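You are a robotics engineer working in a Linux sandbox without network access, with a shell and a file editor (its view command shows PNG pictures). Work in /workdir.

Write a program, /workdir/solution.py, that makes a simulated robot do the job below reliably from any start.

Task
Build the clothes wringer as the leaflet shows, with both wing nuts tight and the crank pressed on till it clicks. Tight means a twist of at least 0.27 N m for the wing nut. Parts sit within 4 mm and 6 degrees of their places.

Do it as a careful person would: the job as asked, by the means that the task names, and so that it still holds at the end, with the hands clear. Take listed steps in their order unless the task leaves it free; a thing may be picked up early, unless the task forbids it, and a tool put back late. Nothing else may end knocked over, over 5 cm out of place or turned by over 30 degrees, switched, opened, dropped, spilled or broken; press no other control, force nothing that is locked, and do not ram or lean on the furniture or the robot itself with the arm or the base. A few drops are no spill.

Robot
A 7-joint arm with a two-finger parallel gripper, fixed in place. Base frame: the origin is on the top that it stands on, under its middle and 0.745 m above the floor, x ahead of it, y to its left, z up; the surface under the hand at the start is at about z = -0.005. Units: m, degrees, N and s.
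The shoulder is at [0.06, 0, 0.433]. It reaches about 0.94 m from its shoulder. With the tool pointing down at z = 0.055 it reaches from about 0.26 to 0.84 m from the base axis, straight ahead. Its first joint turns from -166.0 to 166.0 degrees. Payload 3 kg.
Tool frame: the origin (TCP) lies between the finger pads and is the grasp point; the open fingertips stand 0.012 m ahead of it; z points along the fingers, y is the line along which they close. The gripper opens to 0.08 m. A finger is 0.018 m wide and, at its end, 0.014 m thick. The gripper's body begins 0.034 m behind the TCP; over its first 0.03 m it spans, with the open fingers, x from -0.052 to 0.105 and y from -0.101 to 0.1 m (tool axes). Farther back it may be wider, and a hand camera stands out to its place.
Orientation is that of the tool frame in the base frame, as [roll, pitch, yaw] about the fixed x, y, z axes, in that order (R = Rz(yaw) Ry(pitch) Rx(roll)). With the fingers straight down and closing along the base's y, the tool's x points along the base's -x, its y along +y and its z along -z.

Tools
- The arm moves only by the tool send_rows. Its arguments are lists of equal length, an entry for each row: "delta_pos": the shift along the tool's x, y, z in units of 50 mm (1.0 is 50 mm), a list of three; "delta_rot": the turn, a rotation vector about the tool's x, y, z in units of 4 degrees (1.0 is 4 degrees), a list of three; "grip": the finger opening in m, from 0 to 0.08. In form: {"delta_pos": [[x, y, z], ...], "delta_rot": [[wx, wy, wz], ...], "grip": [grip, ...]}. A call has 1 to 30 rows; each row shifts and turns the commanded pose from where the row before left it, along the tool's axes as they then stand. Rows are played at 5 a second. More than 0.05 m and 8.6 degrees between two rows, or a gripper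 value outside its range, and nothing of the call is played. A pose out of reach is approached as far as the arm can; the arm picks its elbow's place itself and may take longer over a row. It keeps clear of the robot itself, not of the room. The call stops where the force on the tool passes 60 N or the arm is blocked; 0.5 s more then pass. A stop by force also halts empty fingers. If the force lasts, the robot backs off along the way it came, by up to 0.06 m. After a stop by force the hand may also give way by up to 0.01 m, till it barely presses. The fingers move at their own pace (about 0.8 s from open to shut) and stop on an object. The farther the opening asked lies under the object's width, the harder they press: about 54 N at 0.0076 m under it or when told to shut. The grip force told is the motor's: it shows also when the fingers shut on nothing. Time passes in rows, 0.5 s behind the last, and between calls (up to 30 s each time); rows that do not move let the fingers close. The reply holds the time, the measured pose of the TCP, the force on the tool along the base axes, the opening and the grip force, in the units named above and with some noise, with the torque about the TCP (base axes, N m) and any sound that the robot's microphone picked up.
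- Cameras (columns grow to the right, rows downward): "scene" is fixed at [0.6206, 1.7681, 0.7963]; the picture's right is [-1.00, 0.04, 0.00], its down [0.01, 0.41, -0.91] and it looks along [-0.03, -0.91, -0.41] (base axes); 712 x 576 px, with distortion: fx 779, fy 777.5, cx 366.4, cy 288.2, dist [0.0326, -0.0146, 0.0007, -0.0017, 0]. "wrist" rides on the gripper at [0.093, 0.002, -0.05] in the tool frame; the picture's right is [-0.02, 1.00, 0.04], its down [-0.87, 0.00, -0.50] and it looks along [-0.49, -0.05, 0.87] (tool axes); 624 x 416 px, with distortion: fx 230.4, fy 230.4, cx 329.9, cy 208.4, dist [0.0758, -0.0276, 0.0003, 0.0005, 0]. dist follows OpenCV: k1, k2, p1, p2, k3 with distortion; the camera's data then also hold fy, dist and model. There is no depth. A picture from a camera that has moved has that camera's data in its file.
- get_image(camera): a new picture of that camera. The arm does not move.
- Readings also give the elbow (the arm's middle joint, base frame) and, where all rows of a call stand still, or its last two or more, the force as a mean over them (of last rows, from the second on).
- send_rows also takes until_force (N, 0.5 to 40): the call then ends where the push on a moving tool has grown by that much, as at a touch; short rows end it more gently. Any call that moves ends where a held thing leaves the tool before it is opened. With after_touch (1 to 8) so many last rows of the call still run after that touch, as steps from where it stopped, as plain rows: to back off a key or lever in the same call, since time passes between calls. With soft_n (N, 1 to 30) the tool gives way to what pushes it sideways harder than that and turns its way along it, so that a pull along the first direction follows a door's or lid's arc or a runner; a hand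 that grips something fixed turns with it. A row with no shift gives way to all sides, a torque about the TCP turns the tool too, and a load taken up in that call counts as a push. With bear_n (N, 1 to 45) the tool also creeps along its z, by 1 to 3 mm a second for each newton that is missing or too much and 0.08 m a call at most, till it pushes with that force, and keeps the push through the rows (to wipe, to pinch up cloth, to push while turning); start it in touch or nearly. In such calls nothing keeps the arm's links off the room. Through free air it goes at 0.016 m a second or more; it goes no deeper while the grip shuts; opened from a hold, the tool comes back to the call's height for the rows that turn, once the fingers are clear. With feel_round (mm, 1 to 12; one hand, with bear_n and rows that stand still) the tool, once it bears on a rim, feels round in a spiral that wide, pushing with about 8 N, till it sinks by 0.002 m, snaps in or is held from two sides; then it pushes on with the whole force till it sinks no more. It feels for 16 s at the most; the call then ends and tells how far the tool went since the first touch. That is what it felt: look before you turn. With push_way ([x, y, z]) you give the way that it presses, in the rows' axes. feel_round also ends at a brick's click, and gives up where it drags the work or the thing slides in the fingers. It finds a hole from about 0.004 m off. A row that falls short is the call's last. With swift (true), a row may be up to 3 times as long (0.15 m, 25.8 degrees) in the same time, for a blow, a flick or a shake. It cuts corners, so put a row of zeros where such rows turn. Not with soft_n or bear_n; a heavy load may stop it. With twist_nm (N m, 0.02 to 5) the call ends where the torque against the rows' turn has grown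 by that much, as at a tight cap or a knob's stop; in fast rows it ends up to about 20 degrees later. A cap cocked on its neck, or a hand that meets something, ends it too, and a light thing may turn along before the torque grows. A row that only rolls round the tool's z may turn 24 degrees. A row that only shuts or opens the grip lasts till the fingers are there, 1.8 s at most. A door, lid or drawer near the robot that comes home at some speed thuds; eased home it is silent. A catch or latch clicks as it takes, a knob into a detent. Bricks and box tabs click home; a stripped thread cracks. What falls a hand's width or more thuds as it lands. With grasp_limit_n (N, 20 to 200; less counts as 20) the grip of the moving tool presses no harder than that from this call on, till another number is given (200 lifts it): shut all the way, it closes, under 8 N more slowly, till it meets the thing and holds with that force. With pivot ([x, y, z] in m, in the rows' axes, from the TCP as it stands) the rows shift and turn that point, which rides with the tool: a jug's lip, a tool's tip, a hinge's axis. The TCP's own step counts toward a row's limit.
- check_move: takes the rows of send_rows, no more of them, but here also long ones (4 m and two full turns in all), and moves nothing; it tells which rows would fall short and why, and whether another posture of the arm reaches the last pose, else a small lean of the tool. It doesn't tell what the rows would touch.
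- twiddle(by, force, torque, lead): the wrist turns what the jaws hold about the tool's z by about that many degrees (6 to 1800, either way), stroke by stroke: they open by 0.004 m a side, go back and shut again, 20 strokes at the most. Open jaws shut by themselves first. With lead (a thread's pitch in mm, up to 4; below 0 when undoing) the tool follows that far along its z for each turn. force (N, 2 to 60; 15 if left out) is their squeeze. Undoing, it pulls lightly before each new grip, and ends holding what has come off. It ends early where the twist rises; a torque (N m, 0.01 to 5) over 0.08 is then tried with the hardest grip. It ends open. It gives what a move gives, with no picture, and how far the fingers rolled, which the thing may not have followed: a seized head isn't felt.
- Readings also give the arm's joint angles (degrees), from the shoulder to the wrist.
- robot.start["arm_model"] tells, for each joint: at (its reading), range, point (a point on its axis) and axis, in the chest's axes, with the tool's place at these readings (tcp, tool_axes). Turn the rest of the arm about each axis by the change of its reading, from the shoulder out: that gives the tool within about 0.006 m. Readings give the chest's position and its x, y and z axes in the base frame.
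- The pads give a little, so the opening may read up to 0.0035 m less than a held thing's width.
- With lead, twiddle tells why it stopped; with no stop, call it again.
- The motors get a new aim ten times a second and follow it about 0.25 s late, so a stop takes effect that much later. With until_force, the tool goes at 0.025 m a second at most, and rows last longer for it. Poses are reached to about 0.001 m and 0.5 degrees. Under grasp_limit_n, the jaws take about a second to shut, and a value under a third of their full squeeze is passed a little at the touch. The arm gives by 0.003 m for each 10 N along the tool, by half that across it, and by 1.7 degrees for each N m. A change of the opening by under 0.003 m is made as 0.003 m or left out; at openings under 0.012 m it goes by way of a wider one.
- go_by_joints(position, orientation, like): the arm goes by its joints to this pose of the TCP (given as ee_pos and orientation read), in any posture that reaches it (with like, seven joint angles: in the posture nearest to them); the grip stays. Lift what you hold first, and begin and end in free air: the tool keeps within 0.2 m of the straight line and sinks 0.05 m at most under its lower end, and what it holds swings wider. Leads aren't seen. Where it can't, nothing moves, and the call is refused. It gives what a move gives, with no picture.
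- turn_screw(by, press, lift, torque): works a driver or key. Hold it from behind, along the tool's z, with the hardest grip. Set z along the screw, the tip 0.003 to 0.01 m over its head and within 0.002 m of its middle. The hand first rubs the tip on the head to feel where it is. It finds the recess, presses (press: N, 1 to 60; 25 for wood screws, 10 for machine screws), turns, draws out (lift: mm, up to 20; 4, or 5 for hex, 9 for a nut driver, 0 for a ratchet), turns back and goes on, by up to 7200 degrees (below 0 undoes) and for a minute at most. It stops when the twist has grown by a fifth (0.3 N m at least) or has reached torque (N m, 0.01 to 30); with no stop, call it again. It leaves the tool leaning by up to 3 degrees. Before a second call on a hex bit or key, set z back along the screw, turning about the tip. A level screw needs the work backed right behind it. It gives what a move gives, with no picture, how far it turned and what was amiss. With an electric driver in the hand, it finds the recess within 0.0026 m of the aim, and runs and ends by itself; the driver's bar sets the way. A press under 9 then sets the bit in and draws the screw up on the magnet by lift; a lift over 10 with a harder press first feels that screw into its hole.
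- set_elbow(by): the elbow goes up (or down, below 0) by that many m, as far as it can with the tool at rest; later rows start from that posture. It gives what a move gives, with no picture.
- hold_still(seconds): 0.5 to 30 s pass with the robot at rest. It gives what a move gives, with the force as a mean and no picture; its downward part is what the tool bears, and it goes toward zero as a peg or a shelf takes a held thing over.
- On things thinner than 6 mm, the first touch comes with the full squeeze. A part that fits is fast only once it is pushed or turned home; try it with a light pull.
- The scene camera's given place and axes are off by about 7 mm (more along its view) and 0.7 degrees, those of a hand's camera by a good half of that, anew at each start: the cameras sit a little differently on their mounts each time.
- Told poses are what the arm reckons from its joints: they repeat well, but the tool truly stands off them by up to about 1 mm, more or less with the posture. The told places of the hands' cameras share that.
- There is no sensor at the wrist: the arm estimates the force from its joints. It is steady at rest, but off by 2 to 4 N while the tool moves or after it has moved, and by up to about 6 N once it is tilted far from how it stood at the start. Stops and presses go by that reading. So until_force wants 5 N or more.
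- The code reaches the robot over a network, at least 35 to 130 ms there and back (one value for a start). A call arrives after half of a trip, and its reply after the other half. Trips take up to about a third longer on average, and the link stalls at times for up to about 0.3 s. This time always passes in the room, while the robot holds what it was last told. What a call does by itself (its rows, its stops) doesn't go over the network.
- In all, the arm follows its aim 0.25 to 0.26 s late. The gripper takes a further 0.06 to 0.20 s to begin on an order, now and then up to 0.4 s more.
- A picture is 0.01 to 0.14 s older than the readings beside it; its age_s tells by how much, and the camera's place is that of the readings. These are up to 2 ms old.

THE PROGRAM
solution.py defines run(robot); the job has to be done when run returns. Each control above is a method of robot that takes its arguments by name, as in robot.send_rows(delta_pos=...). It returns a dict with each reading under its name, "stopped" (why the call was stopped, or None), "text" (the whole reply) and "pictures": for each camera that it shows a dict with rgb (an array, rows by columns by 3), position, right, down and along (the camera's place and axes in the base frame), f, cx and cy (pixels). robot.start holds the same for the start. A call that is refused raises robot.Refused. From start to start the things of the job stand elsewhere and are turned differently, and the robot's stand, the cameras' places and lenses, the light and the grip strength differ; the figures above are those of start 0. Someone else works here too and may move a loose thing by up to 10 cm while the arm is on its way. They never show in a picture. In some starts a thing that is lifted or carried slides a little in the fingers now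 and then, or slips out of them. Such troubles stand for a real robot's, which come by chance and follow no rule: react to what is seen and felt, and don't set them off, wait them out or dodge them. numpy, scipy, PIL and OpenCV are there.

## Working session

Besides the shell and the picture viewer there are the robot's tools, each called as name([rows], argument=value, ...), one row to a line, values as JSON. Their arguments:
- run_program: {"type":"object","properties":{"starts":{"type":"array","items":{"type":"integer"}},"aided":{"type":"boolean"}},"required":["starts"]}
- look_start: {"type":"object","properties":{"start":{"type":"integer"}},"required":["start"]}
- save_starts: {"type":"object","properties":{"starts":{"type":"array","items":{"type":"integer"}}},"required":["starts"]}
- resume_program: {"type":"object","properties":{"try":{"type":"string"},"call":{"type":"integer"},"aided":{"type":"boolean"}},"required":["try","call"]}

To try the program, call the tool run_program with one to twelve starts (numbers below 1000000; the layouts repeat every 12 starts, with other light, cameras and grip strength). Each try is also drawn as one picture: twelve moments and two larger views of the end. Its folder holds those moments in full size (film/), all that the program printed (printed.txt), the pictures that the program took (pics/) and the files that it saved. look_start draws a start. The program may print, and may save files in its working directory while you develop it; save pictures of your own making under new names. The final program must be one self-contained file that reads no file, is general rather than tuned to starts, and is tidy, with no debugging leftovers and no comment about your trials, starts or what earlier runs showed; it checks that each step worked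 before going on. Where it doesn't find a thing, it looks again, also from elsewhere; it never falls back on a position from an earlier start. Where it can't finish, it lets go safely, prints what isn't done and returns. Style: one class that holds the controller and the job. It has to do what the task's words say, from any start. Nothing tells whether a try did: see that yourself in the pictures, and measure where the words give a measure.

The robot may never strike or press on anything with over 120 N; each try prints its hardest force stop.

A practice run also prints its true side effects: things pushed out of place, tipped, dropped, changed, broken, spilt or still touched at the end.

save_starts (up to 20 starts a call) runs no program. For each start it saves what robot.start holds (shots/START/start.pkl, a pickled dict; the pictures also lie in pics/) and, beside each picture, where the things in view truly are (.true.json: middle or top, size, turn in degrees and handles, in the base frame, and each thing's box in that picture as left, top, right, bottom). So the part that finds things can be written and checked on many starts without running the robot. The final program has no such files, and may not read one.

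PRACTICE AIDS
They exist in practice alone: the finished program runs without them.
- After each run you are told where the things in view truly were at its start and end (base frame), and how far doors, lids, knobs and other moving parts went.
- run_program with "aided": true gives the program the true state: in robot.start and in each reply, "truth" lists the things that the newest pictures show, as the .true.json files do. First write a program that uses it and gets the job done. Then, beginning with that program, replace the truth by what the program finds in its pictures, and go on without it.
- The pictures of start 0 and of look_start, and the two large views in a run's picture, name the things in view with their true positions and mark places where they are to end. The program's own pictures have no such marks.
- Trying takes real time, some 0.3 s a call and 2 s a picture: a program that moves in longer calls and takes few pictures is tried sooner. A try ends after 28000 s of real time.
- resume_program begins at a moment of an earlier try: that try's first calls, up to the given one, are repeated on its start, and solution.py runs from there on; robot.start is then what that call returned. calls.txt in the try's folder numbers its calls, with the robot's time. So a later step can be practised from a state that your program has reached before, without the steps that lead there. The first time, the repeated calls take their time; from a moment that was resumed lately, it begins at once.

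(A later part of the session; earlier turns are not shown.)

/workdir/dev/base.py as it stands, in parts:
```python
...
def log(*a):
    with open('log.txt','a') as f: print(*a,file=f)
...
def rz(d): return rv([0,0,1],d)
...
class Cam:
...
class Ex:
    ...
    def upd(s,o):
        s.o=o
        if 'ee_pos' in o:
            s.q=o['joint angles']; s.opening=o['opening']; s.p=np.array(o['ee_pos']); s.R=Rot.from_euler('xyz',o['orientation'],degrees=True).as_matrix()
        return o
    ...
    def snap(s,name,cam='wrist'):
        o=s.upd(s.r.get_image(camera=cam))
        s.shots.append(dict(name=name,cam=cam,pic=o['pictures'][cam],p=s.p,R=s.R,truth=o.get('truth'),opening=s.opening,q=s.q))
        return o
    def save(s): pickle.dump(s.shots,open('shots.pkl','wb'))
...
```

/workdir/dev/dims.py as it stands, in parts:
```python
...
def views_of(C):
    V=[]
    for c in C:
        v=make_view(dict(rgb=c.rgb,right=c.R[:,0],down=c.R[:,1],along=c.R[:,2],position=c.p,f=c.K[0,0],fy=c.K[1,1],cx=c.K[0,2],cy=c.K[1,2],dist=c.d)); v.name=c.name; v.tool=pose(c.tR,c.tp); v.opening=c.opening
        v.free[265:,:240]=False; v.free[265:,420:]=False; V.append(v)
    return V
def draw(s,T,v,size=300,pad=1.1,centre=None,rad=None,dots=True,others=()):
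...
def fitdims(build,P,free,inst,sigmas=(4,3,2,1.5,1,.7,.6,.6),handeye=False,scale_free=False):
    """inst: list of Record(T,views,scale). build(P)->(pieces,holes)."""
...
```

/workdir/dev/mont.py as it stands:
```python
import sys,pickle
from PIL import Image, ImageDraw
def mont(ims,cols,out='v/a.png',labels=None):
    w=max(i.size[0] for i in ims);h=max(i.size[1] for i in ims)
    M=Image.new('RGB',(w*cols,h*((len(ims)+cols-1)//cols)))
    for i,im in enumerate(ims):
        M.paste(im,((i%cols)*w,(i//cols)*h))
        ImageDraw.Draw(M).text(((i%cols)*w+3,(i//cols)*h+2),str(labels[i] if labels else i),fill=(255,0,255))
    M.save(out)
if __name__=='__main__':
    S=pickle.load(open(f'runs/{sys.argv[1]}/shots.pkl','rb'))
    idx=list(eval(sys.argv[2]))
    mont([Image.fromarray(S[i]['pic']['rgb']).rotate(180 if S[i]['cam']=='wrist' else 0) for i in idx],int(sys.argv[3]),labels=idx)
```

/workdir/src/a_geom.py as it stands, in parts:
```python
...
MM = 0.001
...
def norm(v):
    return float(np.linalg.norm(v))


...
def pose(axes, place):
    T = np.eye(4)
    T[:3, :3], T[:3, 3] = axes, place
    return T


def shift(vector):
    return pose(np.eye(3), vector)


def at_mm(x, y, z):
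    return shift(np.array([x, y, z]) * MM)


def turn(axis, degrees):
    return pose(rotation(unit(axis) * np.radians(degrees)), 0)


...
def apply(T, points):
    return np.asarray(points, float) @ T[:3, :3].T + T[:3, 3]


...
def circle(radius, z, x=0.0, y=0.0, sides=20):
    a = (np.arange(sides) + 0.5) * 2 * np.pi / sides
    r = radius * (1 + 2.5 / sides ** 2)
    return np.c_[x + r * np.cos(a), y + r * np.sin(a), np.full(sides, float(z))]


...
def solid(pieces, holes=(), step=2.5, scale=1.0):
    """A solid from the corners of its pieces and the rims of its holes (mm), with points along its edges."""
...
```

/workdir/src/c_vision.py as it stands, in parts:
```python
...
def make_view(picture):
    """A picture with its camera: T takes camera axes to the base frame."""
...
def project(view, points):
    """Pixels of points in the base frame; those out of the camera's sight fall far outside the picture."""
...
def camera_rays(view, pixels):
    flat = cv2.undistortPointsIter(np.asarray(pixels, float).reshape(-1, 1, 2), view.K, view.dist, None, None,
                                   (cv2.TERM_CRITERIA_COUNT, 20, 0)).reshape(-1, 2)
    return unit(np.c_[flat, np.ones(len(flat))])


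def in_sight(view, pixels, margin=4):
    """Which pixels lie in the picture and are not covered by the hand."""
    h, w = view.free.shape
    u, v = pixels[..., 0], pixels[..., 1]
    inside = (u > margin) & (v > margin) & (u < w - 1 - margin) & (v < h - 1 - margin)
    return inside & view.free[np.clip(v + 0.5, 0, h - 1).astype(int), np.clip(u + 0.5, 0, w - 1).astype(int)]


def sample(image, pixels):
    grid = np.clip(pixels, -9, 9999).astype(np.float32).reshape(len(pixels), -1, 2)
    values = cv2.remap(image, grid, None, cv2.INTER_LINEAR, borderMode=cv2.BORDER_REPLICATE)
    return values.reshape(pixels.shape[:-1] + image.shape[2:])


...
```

View /workdir/v/a.png

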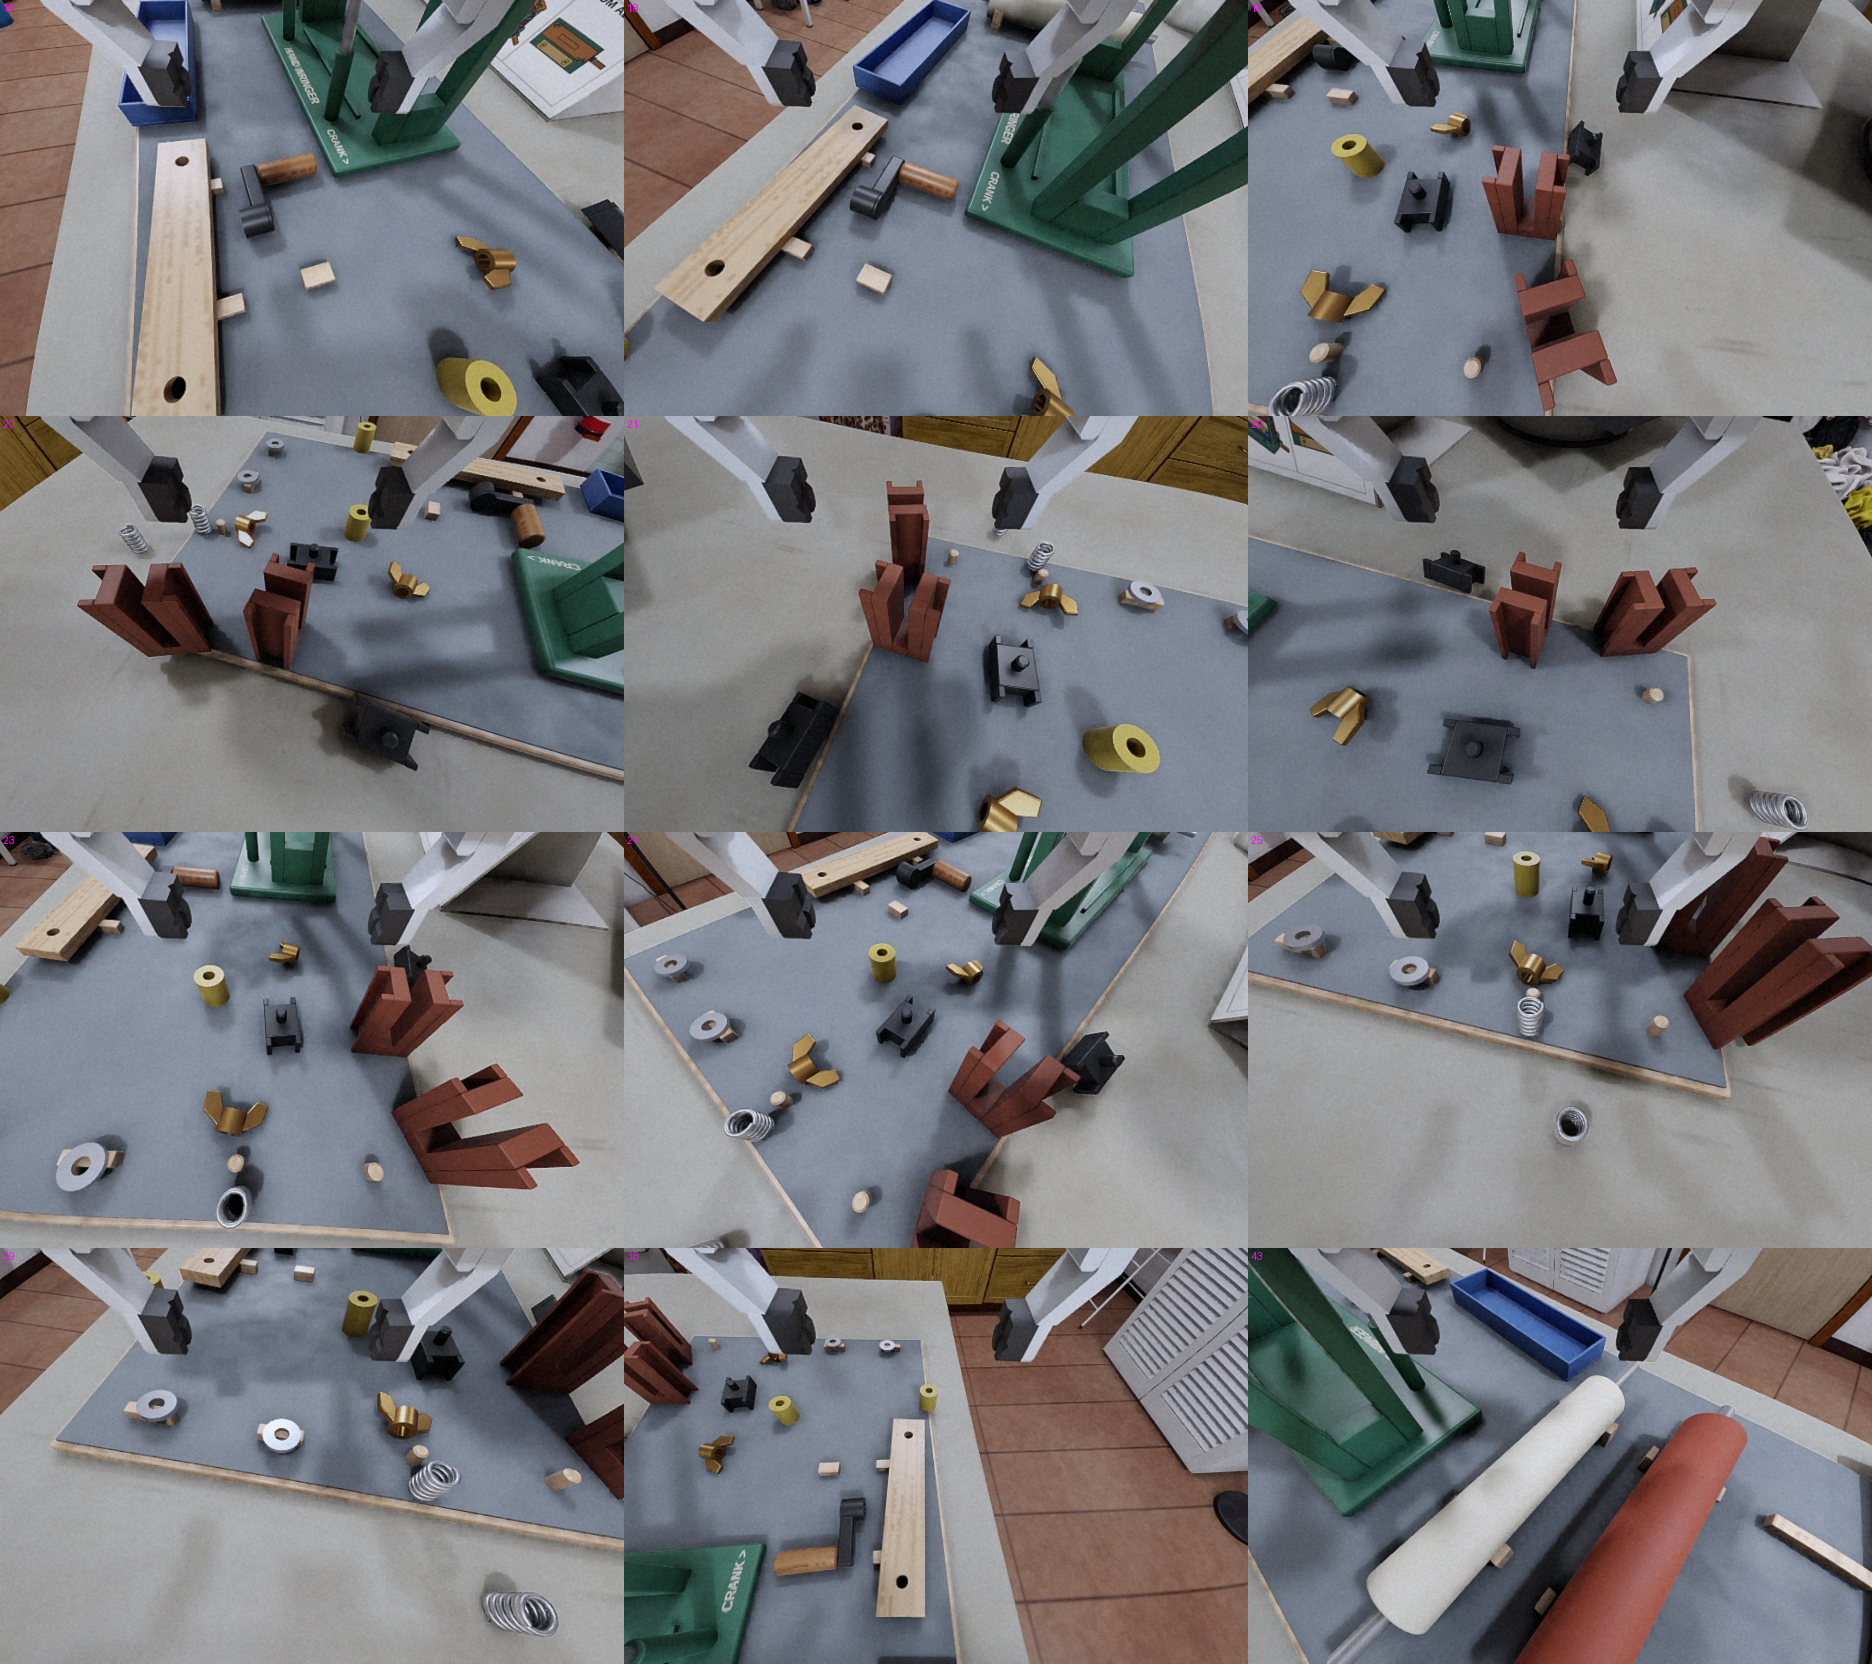

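```bash
cd /workdir; rm v/a.png; time python3 dev/d_frame.py
```

```text
w 0.717 rms 0.919 {} [1.02]
w 0.667 rms 0.533 {'bx': 125.43, 'by0': -71.21, 'by1': 42.62, 'bz': 7.42, 'px0': 95.95, 'px1': 110.22, 'py0': 14.62, 'py1': 27.18, 'pz': 136.39, 'sill': 38.33, 'sr': 3.58, 'sz': 164.57, 'sx': 103.09, 'sy': 20.98, 'gr': 6.09, 'gz': 61.38, 'gx': 66.9, 'gy': -52.33, 'nr': 3.49, 'nz': 89.39, 'rx': 76.15, 'ry0': 28.9, 'ry1': 28.91, 'rz': 8.9} [1.02]
w 0.58 rms 0.469 {'bx': 125.53, 'by0': -71.36, 'by1': 42.74, 'bz': 7.15, 'px0': 95.93, 'px1': 110.25, 'py0': 14.67, 'py1': 27.14, 'pz': 136.37, 'sill': 38.1, 'sr': 3.7, 'sz': 164.24, 'sx': 103.12, 'sy': 21.01, 'gr': 6.05, 'gz': 61.41, 'gx': 66.93, 'gy': -52.35, 'nr': 3.49, 'nz': 88.91, 'rx': 76.21, 'ry0': 28.92, 'ry1': 28.93, 'rz': 8.76} [1.02]
w 0.766 rms 0.611 {} [1.0]
w 0.595 rms 0.453 {'bx': 125.59, 'by0': -71.31, 'by1': 42.69, 'bz': 7.17, 'px0': 95.93, 'px1': 110.28, 'py0': 14.64, 'py1': 27.2, 'pz': 136.29, 'sill': 37.99, 'sr': 3.67, 'sz': 164.13, 'sx': 103.16, 'sy': 21.05, 'gr': 6.12, 'gz': 61.45, 'gx': 66.89, 'gy': -52.34, 'nr': 3.46, 'nz': 88.85, 'rx': 76.32, 'ry0': 28.93, 'ry1': 28.93, 'rz': 8.79} [1.02, 0.9998]
[-0.17  0.17 -0.27] [0.01 0.05 0.01] [487.08 268.73  12.31] [ -0.11  -0.08 147.47]
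[-0.38  0.04 -0.11] [0.01 0.08 0.  ] [518.5   88.41   7.22] [ -0.03  -0.06 124.89]
real	0m7.289s
user	0m12.702s
sys	0m0.627s
```

View /workdir/v/a.png

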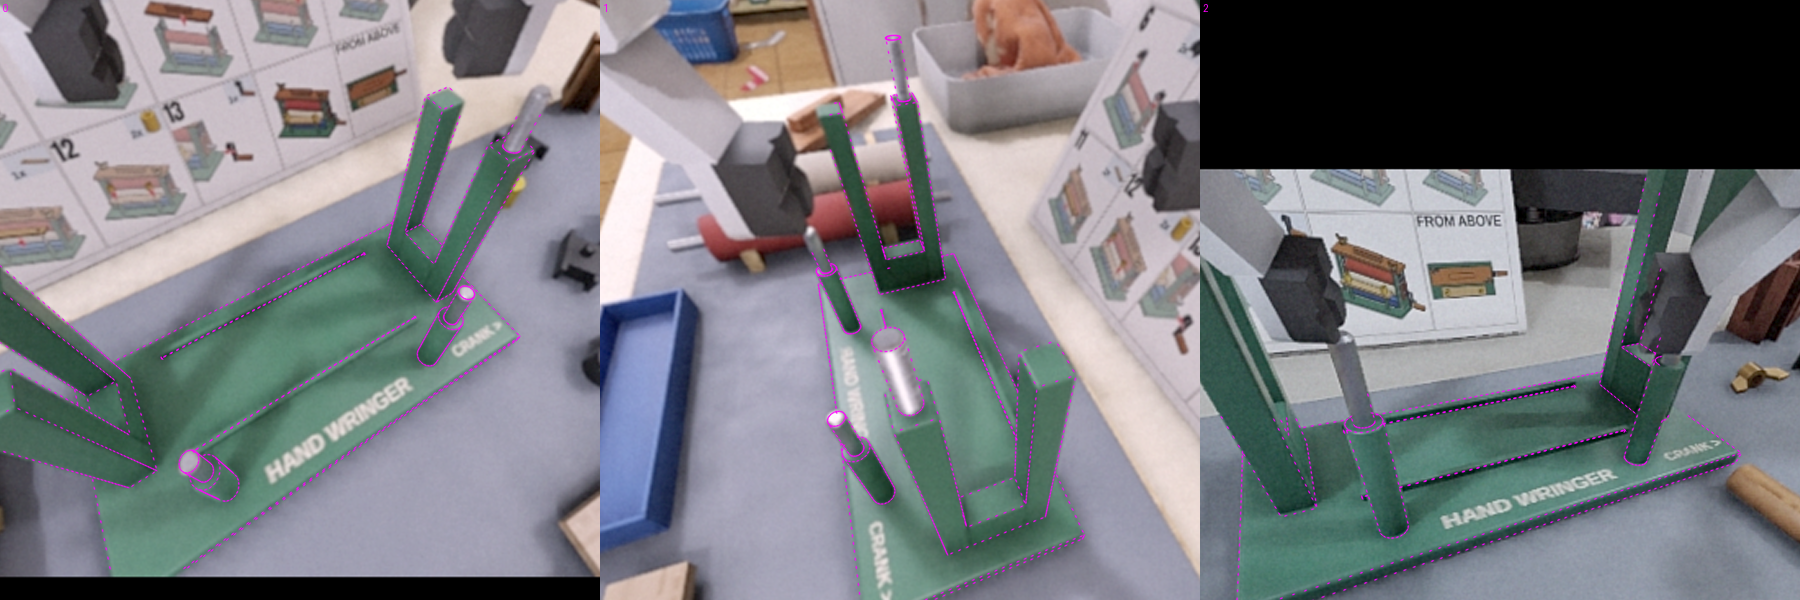

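```bash
cd /workdir; cat > dev/ld.py <<'EOF'
from dims import *
V9=views_of(pickle.load(open('dev/cams9.pkl','rb')));V0=views_of(pickle.load(open('dev/cams0.pkl','rb')))
d=pickle.load(open('dev/fr.pkl','rb'))
for V,k in((V9,'T9'),(V0,'T0')):
    for v,T in zip(V,d[k]): v.T=T
F9,F0=[T@at_mm(0,0,-3) for T in d['F']]
def near(V,c,n=6,r=0.02):
    c=np.array(c,float);L=[(norm(v.T[:3,3]-c),i) for i,v in enumerate(V) if in_sight(v,project(v,c+np.vstack([np.eye(3),-np.eye(3)])*r)).all()]
    return [V[i] for _,i in sorted(L)[:n]]
def onz(v,uv,z):
    r=camera_rays(v,[(623-uv[0]%624,415-uv[1]%416)])[0]@v.T[:3,:3].T; return v.T[:3,3]+r*(z-v.T[2,3])/r[2]
def crops(V,c,r,n=6,size=250): return [draw(None,None,v,size,centre=np.array(c,float),rad=r,dots=False) for v in near(V,c,n,r*.7)]
EOF
cat > dev/t.py <<'EOF'
from ld import *
nut=onz(V0[23],(235,1115),.011); print(nut, onz(V0[17],(492,262),.011))
L=crops(V0,nut,.022,7)+crops(V0,[.353,.33,.017],.026,4)+crops(V0,[.249,.446,.005],.015,3)+crops(V0,[.538,.262,.014],.04,3)+crops(V9,[.398,.459,.035],.04,4)
L+=crops(V0,apply(F0,[.103,0,.145]),.036,4)+[draw(None,None,V0[16],250,centre=apply(F0,[.103,0,.145]),rad=.036,dots=False)]+crops(V0,[.291,.291,.035],.04,2)
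e=np.array([.678,-.04,.027]);u=base.rz(35)[:,0]
L+=crops(V0,e-u*.115,.022,4)+crops(V0,e+u*.115,.022,1)+crops(V0,[.375,.459,.014],.016,2)
mont(L,7)
EOF
python3 dev/t.py
```

```text
[0.33 0.4  0.01] [0.4  0.27 0.01]
```

View /workdir/v/a.png

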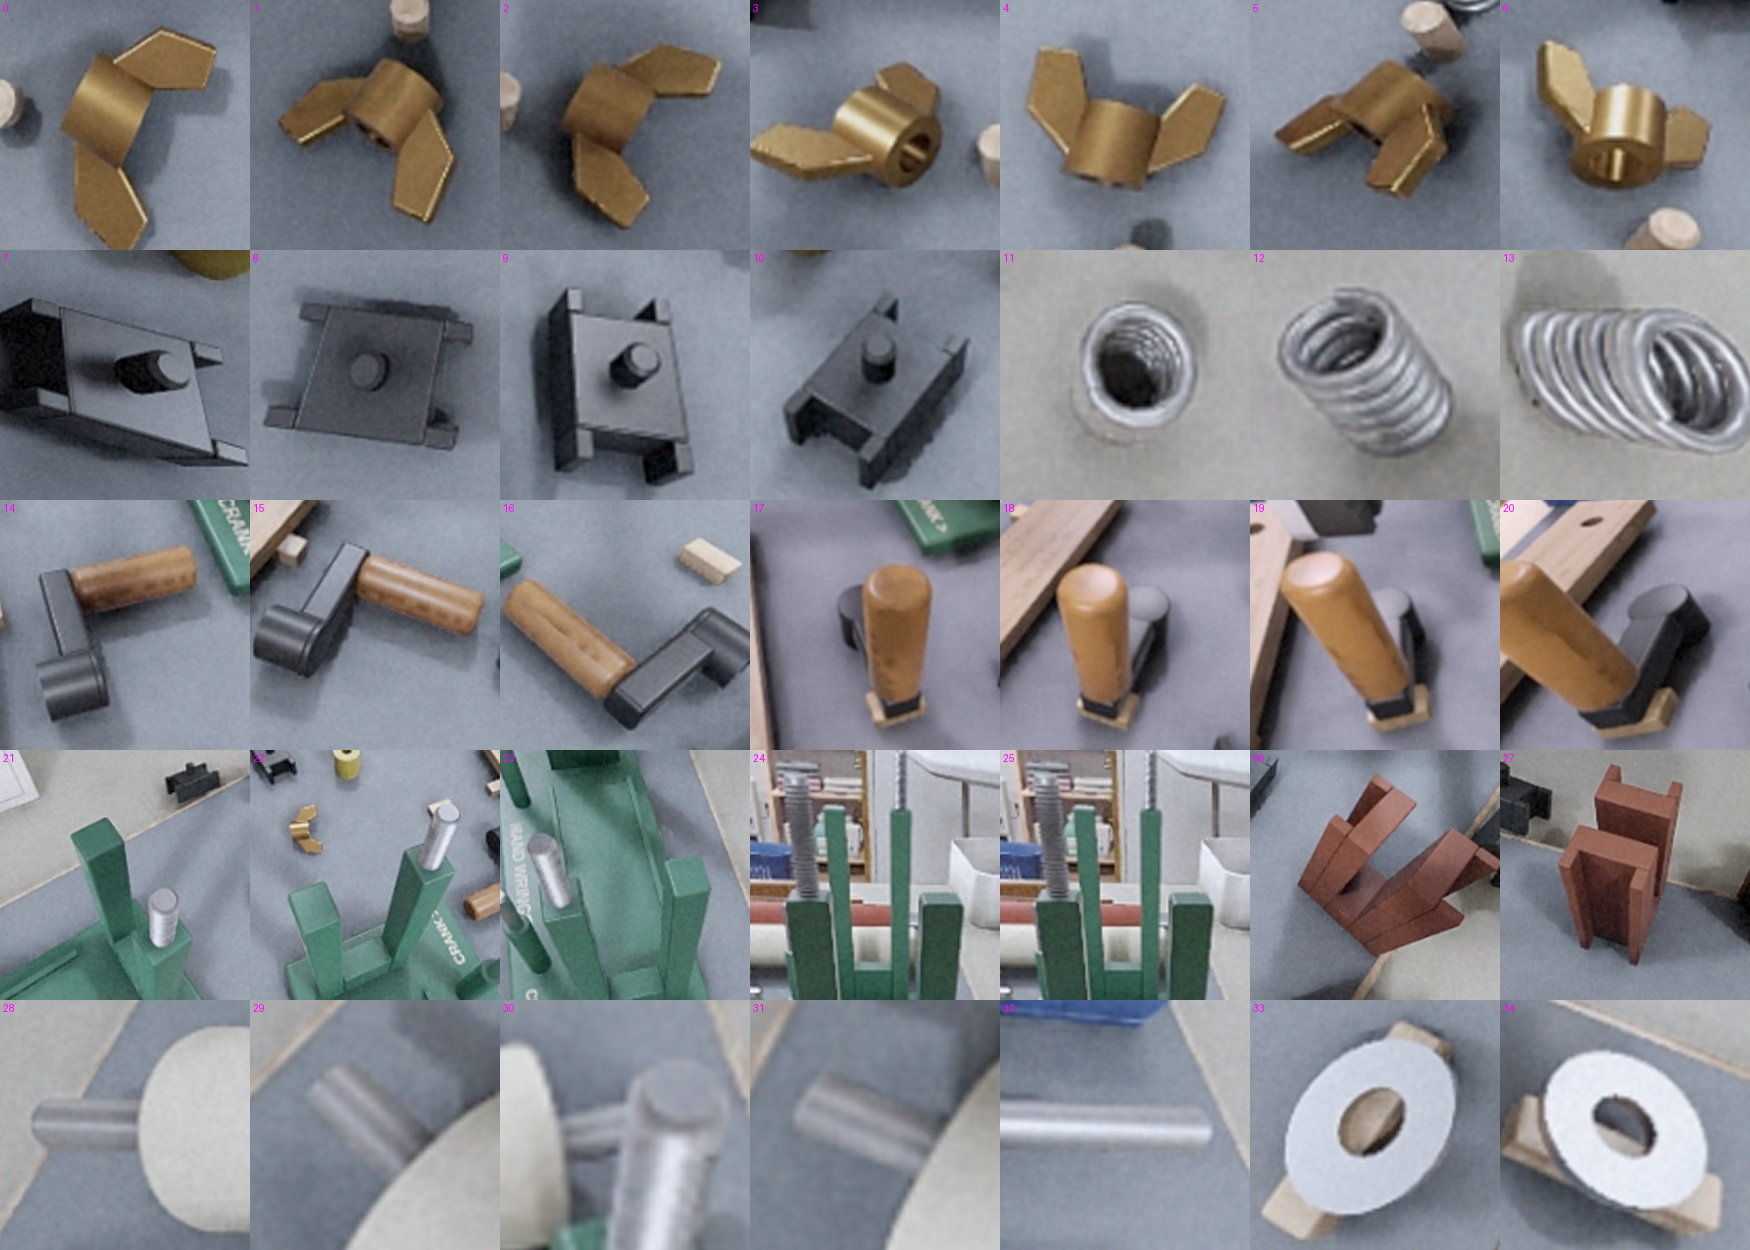

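```bash
cd /workdir; cat > dev/d_parts.py <<'EOF'
from ld import *
import json
TR={s:json.load(open(f'shots/{s}/pics/000_scene.true.json'))['things'] for s in(0,9)}
def inst(name,mid,n=6,R=None,r=.012,only=None):
    L=[]
    for s,V,sc in((0,V0,1.),(9,V9,1.02)):
        for t in TR[s]:
            if t['name']==name and (t['tilt']==0 or R is not None):
                T=shift(t['centre'])@turn(EZ,t['yaw'])@(np.eye(4) if R is None else R)@shift(-np.array(mid)*MM*sc)
                L.append(Record(T=T,views=near(V,t['centre'],n,r),scale=sc,t=t,step=1.5))
    return L if only is None else [L[i] for i in only]
IM=[]
def go(name,b,P,I,fix=(),s0=(4,3,2),k=3):
    print(name); 
    import io,contextlib
    with contextlib.redirect_stdout(io.StringIO()): fitdims(b,P,[],I,sigmas=s0)
    fitdims(b,P,[k for k in P if k not in fix],I,sigmas=(2,2,1.5,1.5,1,1,.7,.6))
    print('  err',[((apply(o.T,o.s.middle)-o.t['centre'])*1e3).round(1).tolist() for o in I if hasattr(o,'t')])
    IM.extend(draw(I[0].s,I[0].T,v,290) for v in I[0].views[:k])
def fork(p):
    L=[box(-p.x,p.x,-p.s,p.s,0,p.f)]
    for s in(1,-1): L+=[box(-p.x,p.x,s*p.s,s*p.w,0,p.z)]+[box(t*p.c,t*p.x,s*p.w,s*p.y,0,p.z) for t in(1,-1)]
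    return L,[]
go('fork',fork,dict(x=11.8,s=5,f=15,w=13.5,z=60.7,c=8,y=20),inst('bearing fork',[0,0,30.4]))
def block(p):
    return [box(-p.x,p.x,-p.w,p.w,0,p.z),rod(p.r,p.z,p.h)]+[box(t*p.c,t*p.x,s*p.w,s*p.y,0,p.z) for t in(1,-1) for s in(1,-1)],[]
go('block',block,dict(x=11.8,w=13.5,z=15,c=8,y=20,r=4,h=25),inst('pressure block',[0,0,12.5]))
tube=lambda p:([rod(p.r,0,p.z)],[(circle(p.h,p.z,sides=16),EZ)])
go('guide',tube,dict(r=10.5,z=23,h=4.2),inst('cloth guide',[0,0,11.5]),k=1)
go('washer',tube,dict(r=10.5,z=3,h=4.5),inst('steel washer',[0,0,1.5]),k=2)
go('spring',tube,dict(r=7.5,z=21,h=5.3),inst('coil spring',[0,0,10.5]))
shelf=lambda p:([box(-p.x,p.x,-p.y,p.y,0,p.z)],[(circle(p.h,p.z,s*p.hx,p.hy,16),EZ) for s in(1,-1)])
go('shelf',shelf,dict(x=88,y=17,z=8.6,h=4.3,hx=67,hy=0),inst('feed shelf',[0,0,4.3],9),k=1)
def pan(p):
    L=[box(-p.x+p.t,p.x-p.t,-p.y+p.t,p.y-p.t,0,p.f)]
    for s in(1,-1): L+=[box(-p.x,p.x,s*(p.y-p.t),s*p.y,0,p.z),box(s*(p.x-p.t),s*p.x,-p.y+p.t,p.y-p.t,0,p.z)]
    return L,[]
go('pan',pan,dict(x=91.5,y=27,z=21,t=3,f=3),inst('drip pan',[0,0,10.5]),k=1)
roller=lambda p:([rod(p.r,-p.l,p.l,sides=32),rod(p.s,p.l,p.a,sides=16),rod(p.s,-p.b,-p.l,sides=16)],[])
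go('top',roller,dict(r=19,l=89,s=4,a=118.5,b=118.5),inst('top roller',[0,0,0],8,R=turn(EX,-90)),k=2)
go('drive',roller,dict(r=19,l=89,s=4,a=137.5,b=118.5),inst('drive roller',[0,0,9.5],8,R=turn(EX,-90)),k=2)
def crank(p): return [rod(p.r,0,p.z),box(p.r*.6,p.ax,-p.ay,p.ay,p.a0,p.a1),rod(p.hr,p.a1,p.hz,p.hx)],[(circle(p.h,0,sides=16),-EZ)]
Pc=dict(r=10,z=18,ax=45,ay=6.5,a0=9,a1=18,hr=8,hz=65,hx=38,h=4)
def multi(b,P,V,c,Rs,sc):
    import io,contextlib
    s=solid(*b(Record(**P)),scale=sc);best=[]
    for R in Rs:
        o=Record(T=shift(c)@R@shift(-s.middle),views=near(V,c,7,.015),scale=sc,step=1.5)
        f=io.StringIO()
        with contextlib.redirect_stdout(f): fitdims(b,P,[],[o],sigmas=(5,4,3,2,1.5))
        best.append((float(f.getvalue().split()[1]),o))
    best.sort(key=lambda a:-a[0]); return best[0][1]
I=[multi(crank,Pc,V0,[.538,.262,.014],[turn(EZ,a)@turn(EX,b) for a in(-54,126) for b in(90,-90)],1.)]+inst('wringer crank',[18,0,32.5])
go('crank',crank,Pc,I)
def nut(p):
    W=[(p.r-.6,p.z0),(p.x1,p.z1),(p.x2,p.z2),(p.x3,p.z3),(p.r-.6,p.z4)]
    return [rod(p.r,0,p.z)]+[np.array([[s*x,y,z] for x,z in W for y in(-p.t,p.t)]) for s in(1,-1)],[(circle(p.h,p.z,sides=16),EZ),(circle(p.h,0,sides=16),-EZ)]
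Pn=dict(r=7.5,z=12,z0=2,x1=18,z1=12,x2=17,z2=23,x3=10,z3=23,z4=11,t=1.5,h=4)
Rs=[turn(EZ,a)@turn(EX,90)@turn(EZ,b) for a in range(0,360,30) for b in(20,-20)]
I=[multi(nut,Pn,V0,onz(V0[23],(235,1110),.012),Rs,1.),multi(nut,Pn,V0,onz(V0[17],(490,262),.012),Rs,1.)]
go('nut',nut,Pn,I,k=0);go('nut',nut,Pn,I,k=7,s0=(2,))
for o in I: print(o.T)
IM.extend(draw(I[1].s,I[1].T,v,290) for v in I[1].views[:2])
mont(IM,6)
EOF
time python3 dev/d_parts.py
```

```text
fork
w 0.619 rms 0.427 {'x': 11.79, 's': 5.42, 'f': 11.85, 'w': 13.7, 'z': 60.17, 'c': 8.37, 'y': 19.77} [1.0, 1.0, 1.02, 1.02]
  err [[0.1, -0.2, -0.8], [-0.2, -0.3, -0.7], [-0.2, 0.1, -0.0], [0.5, 0.5, 0.4]]
block
w 0.624 rms 0.419 {'x': 11.7, 'w': 13.56, 'z': 14.26, 'c': 8.38, 'y': 19.7, 'r': 3.6, 'h': 22.83} [1.0, 1.02, 1.02]
  err [[-0.2, -0.5, -1.1], [0.1, 0.1, -0.7], [-0.2, 0.5, -0.9]]
guide
w 0.706 rms 0.405 {'r': 10.43, 'z': 22.79, 'h': 3.98} [1.0, 1.0, 1.02, 1.02]
  err [[0.1, -0.1, -0.6], [-0.4, -0.7, -0.9], [-0.2, 0.6, 0.2], [-0.4, 0.4, -0.1]]
washer
w 0.692 rms 0.319 {'r': 10.58, 'z': 0.02, 'h': 4.07} [1.0, 1.0, 1.02, 1.02]
  err [[0.1, -0.6, 0.5], [-0.3, -0.8, 0.3], [-0.6, 0.1, 0.8], [-0.0, 0.4, 0.8]]
spring
w 0.565 rms 0.512 {'r': 7.04, 'z': 15.81, 'h': 5.21} [1.0, 1.0, 1.02, 1.02]
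  err [[-0.3, -0.5, -0.5], [0.1, 0.0, -1.0], [-0.8, 0.4, 1.2], [-0.8, 0.0, -0.4]]
shelf
w 0.716 rms 0.291 {'x': 87.86, 'y': 17.17, 'z': 8.27, 'h': 4.22, 'hx': 66.85, 'hy': 0.06} [1.0, 1.02]
  err [[-0.3, -0.0, -0.3], [-0.8, 0.6, -0.7]]
pan
w 0.634 rms 0.36 {'x': 88.97, 'y': 25.46, 'z': 19.79, 't': 0.05, 'f': 2.89} [1.0, 1.02]
  err [[-1.0, -1.5, -0.7], [-1.0, -1.0, -0.4]]
top
w 0.635 rms 0.402 {'r': 19.12, 'l': 88.16, 's': 4.71, 'a': 117.45, 'b': 117.74} [1.0, 1.02]
  err [[-0.9, -0.8, -0.8], [-0.3, -0.1, -0.2]]
drive
w 0.654 rms 0.378 {'r': 19.21, 'l': 88.24, 's': 1.63, 'a': 138.73, 'b': 119.42} [1.0, 1.02]
  err [[0.2, -0.2, -0.4], [-0.8, 0.3, -0.7]]
crank
w 0.63 rms 0.443 {'r': 9.66, 'z': 18.9, 'ax': 44.04, 'ay': 6.12, 'a0': 8.61, 'a1': 18.92, 'hr': 8.37, 'hz': 63.74, 'hx': 37.0, 'h': 5.76} [1.0, 1.02]
  err [[-0.8, -0.0, -0.6]]
nut
w 0.694 rms 0.356 {'r': 7.46, 'z': 12.53, 'z0': 2.54, 'x1': 16.83, 'z1': 8.76, 'x2': 18.87, 'z2': 19.89, 'x3': 11.7, 'z3': 20.65, 'z4': 11.97, 't': 1.45, 'h': 4.11} [1.0, 1.0]
  err []
nut
w 0.694 rms 0.359 {'r': 7.46, 'z': 12.54, 'z0': 2.54, 'x1': 16.82, 'z1': 8.75, 'x2': 18.87, 'z2': 19.89, 'x3': 11.72, 'z3': 20.66, 'z4': 12.05, 't': 1.45, 'h': 4.11} [1.0, 1.0]
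  err []
[[ 0.85 -0.26  0.45  0.33]
 [ 0.43 -0.12 -0.89  0.41]
 [ 0.29  0.96  0.01  0.01]
 [ 0.    0.    0.    1.  ]]
[[-0.33  0.1   0.94  0.39]
 [ 0.9  -0.27  0.35  0.26]
 [ 0.29  0.96  0.    0.01]
 [ 0.    0.    0.    1.  ]]
real	0m11.715s
user	0m17.592s
sys	0m0.398s
```

View /workdir/v/a.png

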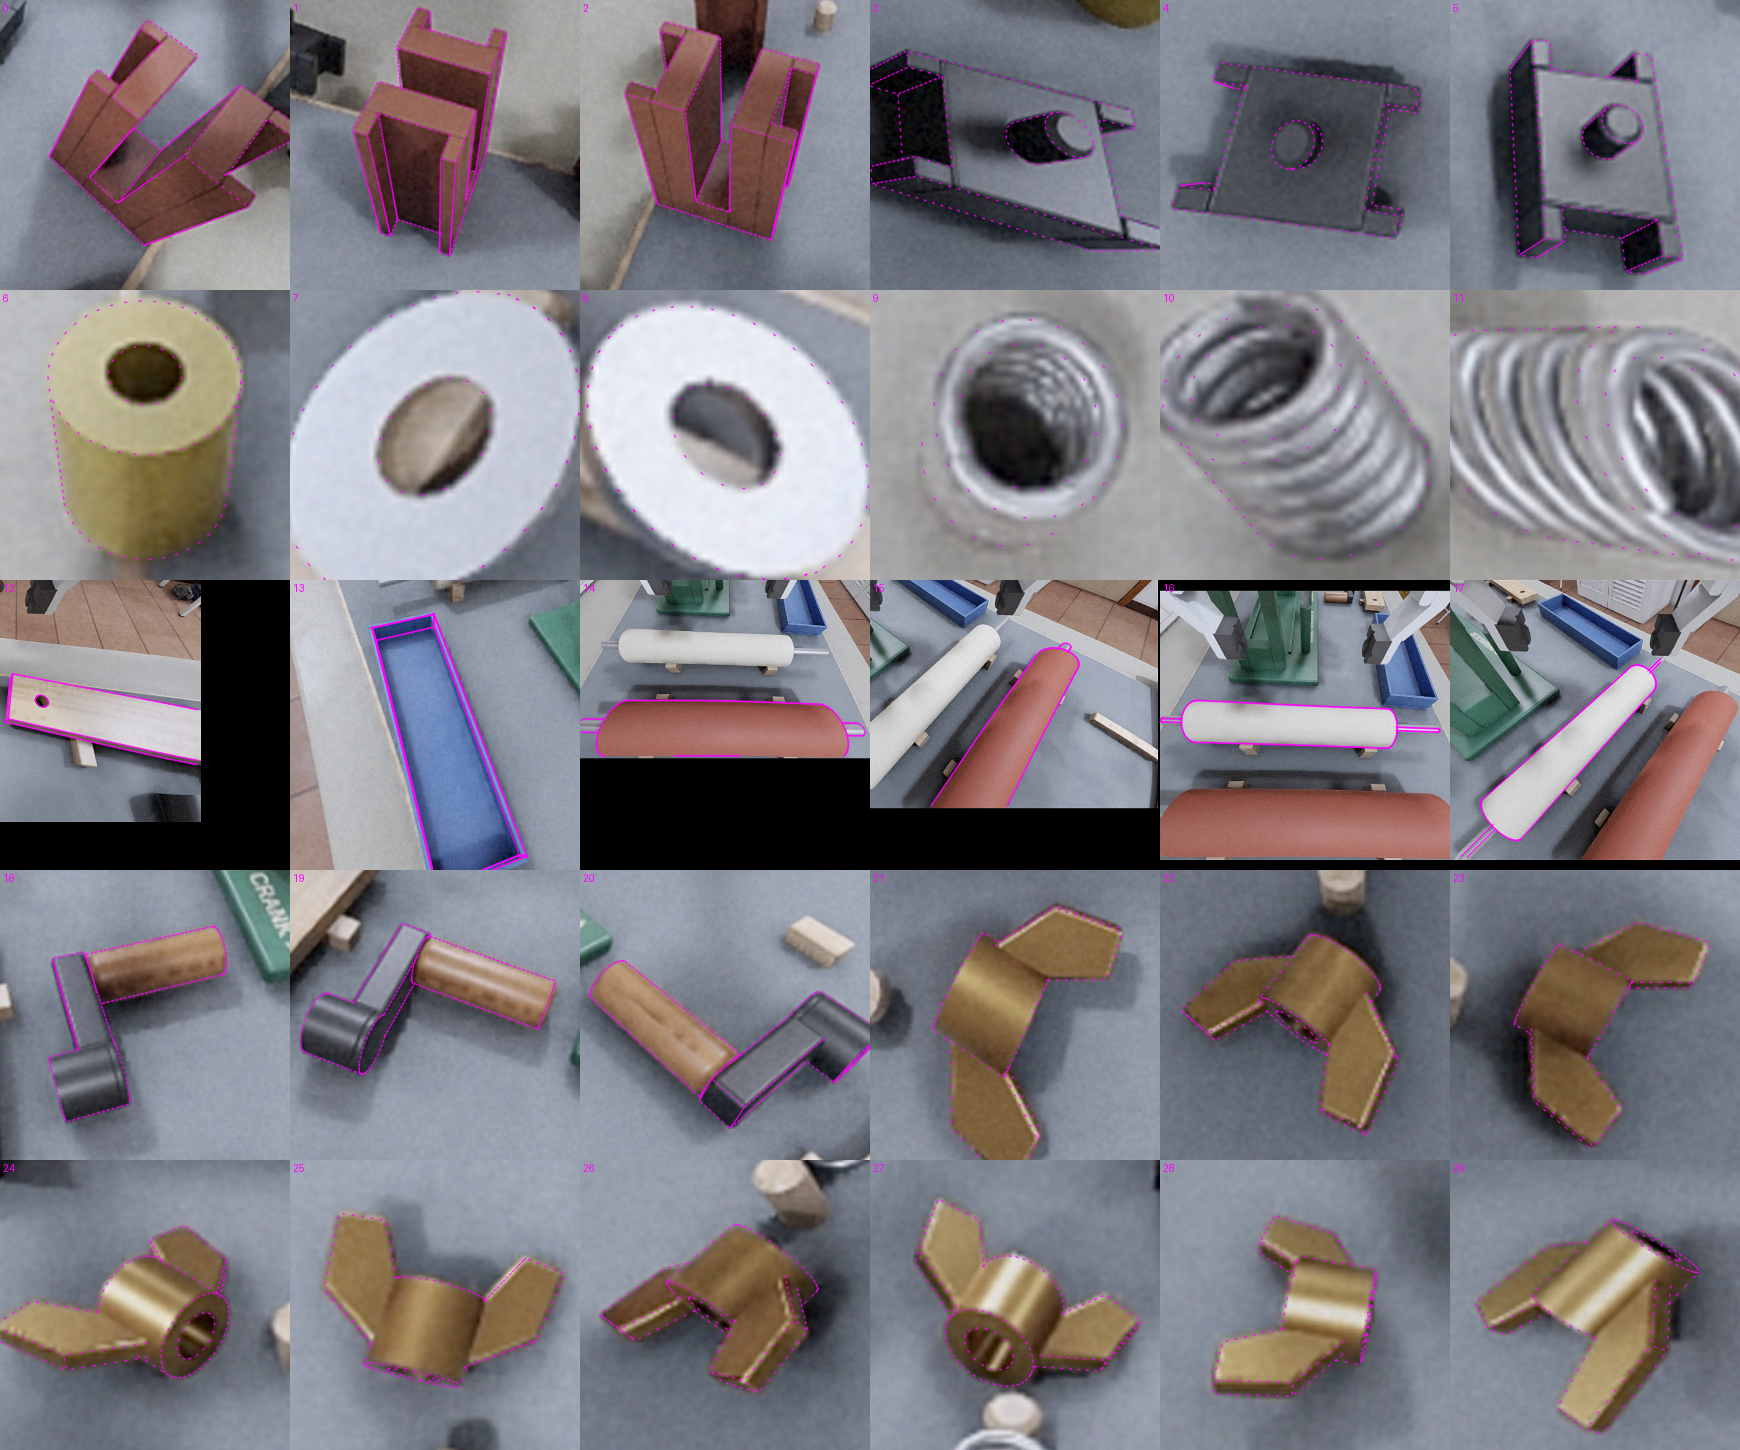

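```bash
cd /workdir; cat > dev/e1.py <<'EOF'
def run(robot):
    e=Ex(robot)
    c=Cam(robot.start['pictures']['scene']); p=c.p+c.R[:,2]*.5+[0,0,-.06]; log(p)
    a=np.degrees(np.arctan2(-c.R[1,2],-c.R[0,2]))
    for psi,g in((a-90,.08),(a-45,.08),(a,.08),(a,.02),(a+45,.04),(a+90,0),(a+135,.06),(a+175,.03)):
        e.go(p,psi,grip=g); e.upd(robot.hold_still(seconds=1)); e.snap('h','scene'); e.snap('h')
    e.save()
EOF
cat dev/base.py dev/e1.py > solution.py
```

```text
(no output)
```

run_program(starts=[1])

```text
start 1: the program ran to its end; ended at 32 s after 32 calls; force stops 0; side effects: none; picture: runs/006_start1/film.png
truly, at the start (base frame, m): drip pan middle [0.791, 0.096, 0.017], turned 123.0 degrees; drive roller middle [0.809, -0.142, 0.029], turned -49.0 degrees; top roller middle [0.753, -0.093, 0.029], turned -49.0 degrees; top bar middle [0.884, -0.198, 0.028], turned -148.0 degrees; feed shelf middle [0.609, 0.25, 0.019], turned -68.0 degrees; bearing fork middle [0.351, 0.233, 0.036], turned -90.0 degrees; pressure block middle [0.437, 0.164, 0.019], turned 44.0 degrees; coil spring middle [0.346, 0.379, 0.008], turned 106.0 degrees; cloth guide middle [0.483, 0.279, 0.018], turned 167.0 degrees; steel washer middle [0.41, 0.352, 0.016], turned 131.0 degrees; bearing fork middle [0.57, 0.385, 0.027], turned 77.0 degrees; pressure block middle [0.46, 0.231, 0.019], turned 0.0 degrees; coil spring middle [0.326, 0.418, 0.008], turned 64.0 degrees; cloth guide middle [0.636, 0.316, 0.007], turned 118.0 degrees; steel washer middle [0.461, 0.401, 0.016], turned -35.0 degrees; wringer crank middle [0.566, 0.184, 0.016], turned 18.0 degrees
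truly, at the end (base frame, m): drip pan middle [0.791, 0.096, 0.017], turned 123.0 degrees; drive roller middle [0.809, -0.142, 0.029], turned -49.0 degrees; top roller middle [0.753, -0.093, 0.029], turned -49.0 degrees; top bar middle [0.884, -0.198, 0.028], turned -148.0 degrees; feed shelf middle [0.609, 0.25, 0.019], turned -68.0 degrees; bearing fork middle [0.351, 0.233, 0.036], turned -90.0 degrees; pressure block middle [0.437, 0.164, 0.019], turned 44.0 degrees; coil spring middle [0.346, 0.379, 0.008], turned 106.0 degrees; cloth guide middle [0.483, 0.279, 0.018], turned 167.0 degrees; steel washer middle [0.41, 0.352, 0.016], turned 131.0 degrees; bearing fork middle [0.57, 0.385, 0.027], turned 77.0 degrees; pressure block middle [0.46, 0.231, 0.019], turned 0.0 degrees; coil spring middle [0.326, 0.418, 0.008], turned 64.0 degrees; cloth guide middle [0.636, 0.316, 0.007], turned 118.0 degrees; steel washer middle [0.461, 0.401, 0.016], turned -35.0 degrees; wringer crank middle [0.566, 0.184, 0.016], turned 18.0 degrees
```

```bash
cd /workdir; cat > dev/t.py <<'EOF'
from dims import *
S=pickle.load(open('runs/006_start1/shots.pkl','rb'))
L=[]
for i,ax in((0,0),(4,1),(10,0),(14,1)):
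    s=S[i]; v=make_view(s['pic']); T=pose(s['R'],s['p'])
    u,w=np.meshgrid(np.arange(-140,140,.4),np.arange(-230,25,.4)); P=np.zeros(u.shape+(3,)); P[...,ax]=u*MM; P[...,2]=w*MM
    im=sample(v.rgb,project(v,apply(T,P))).copy()
    for g in range(-220,141,20):
        x=int((g+140)/.4); y=int((g+230)/.4); im[::4,np.clip(x,0,699)]=(255,0,255)
        if y<len(im): im[y,::4]=(255,0,255); cv2.putText(im,str(g),(0,y),0,.35,(255,255,0))
        cv2.putText(im,str(g),(x,630),0,.35,(255,0,0))
    L.append(Image.fromarray(im))
for i in(7,9): L.append(Image.fromarray((255*(S[i]['pic']['rgb']/255.)**.6).astype(np.uint8)).crop((205,250,438,416)).rotate(180).resize((699,498),Image.LANCZOS))
mont(L,2); print([s['opening'] for s in S])
EOF
python3 dev/t.py
```

```text
[0.08, 0.08, 0.08, 0.08, 0.08, 0.08, 0.0198, 0.0198, 0.0398, 0.0398, 0.0, 0.0, 0.0602, 0.0602, 0.0302, 0.0302]
```

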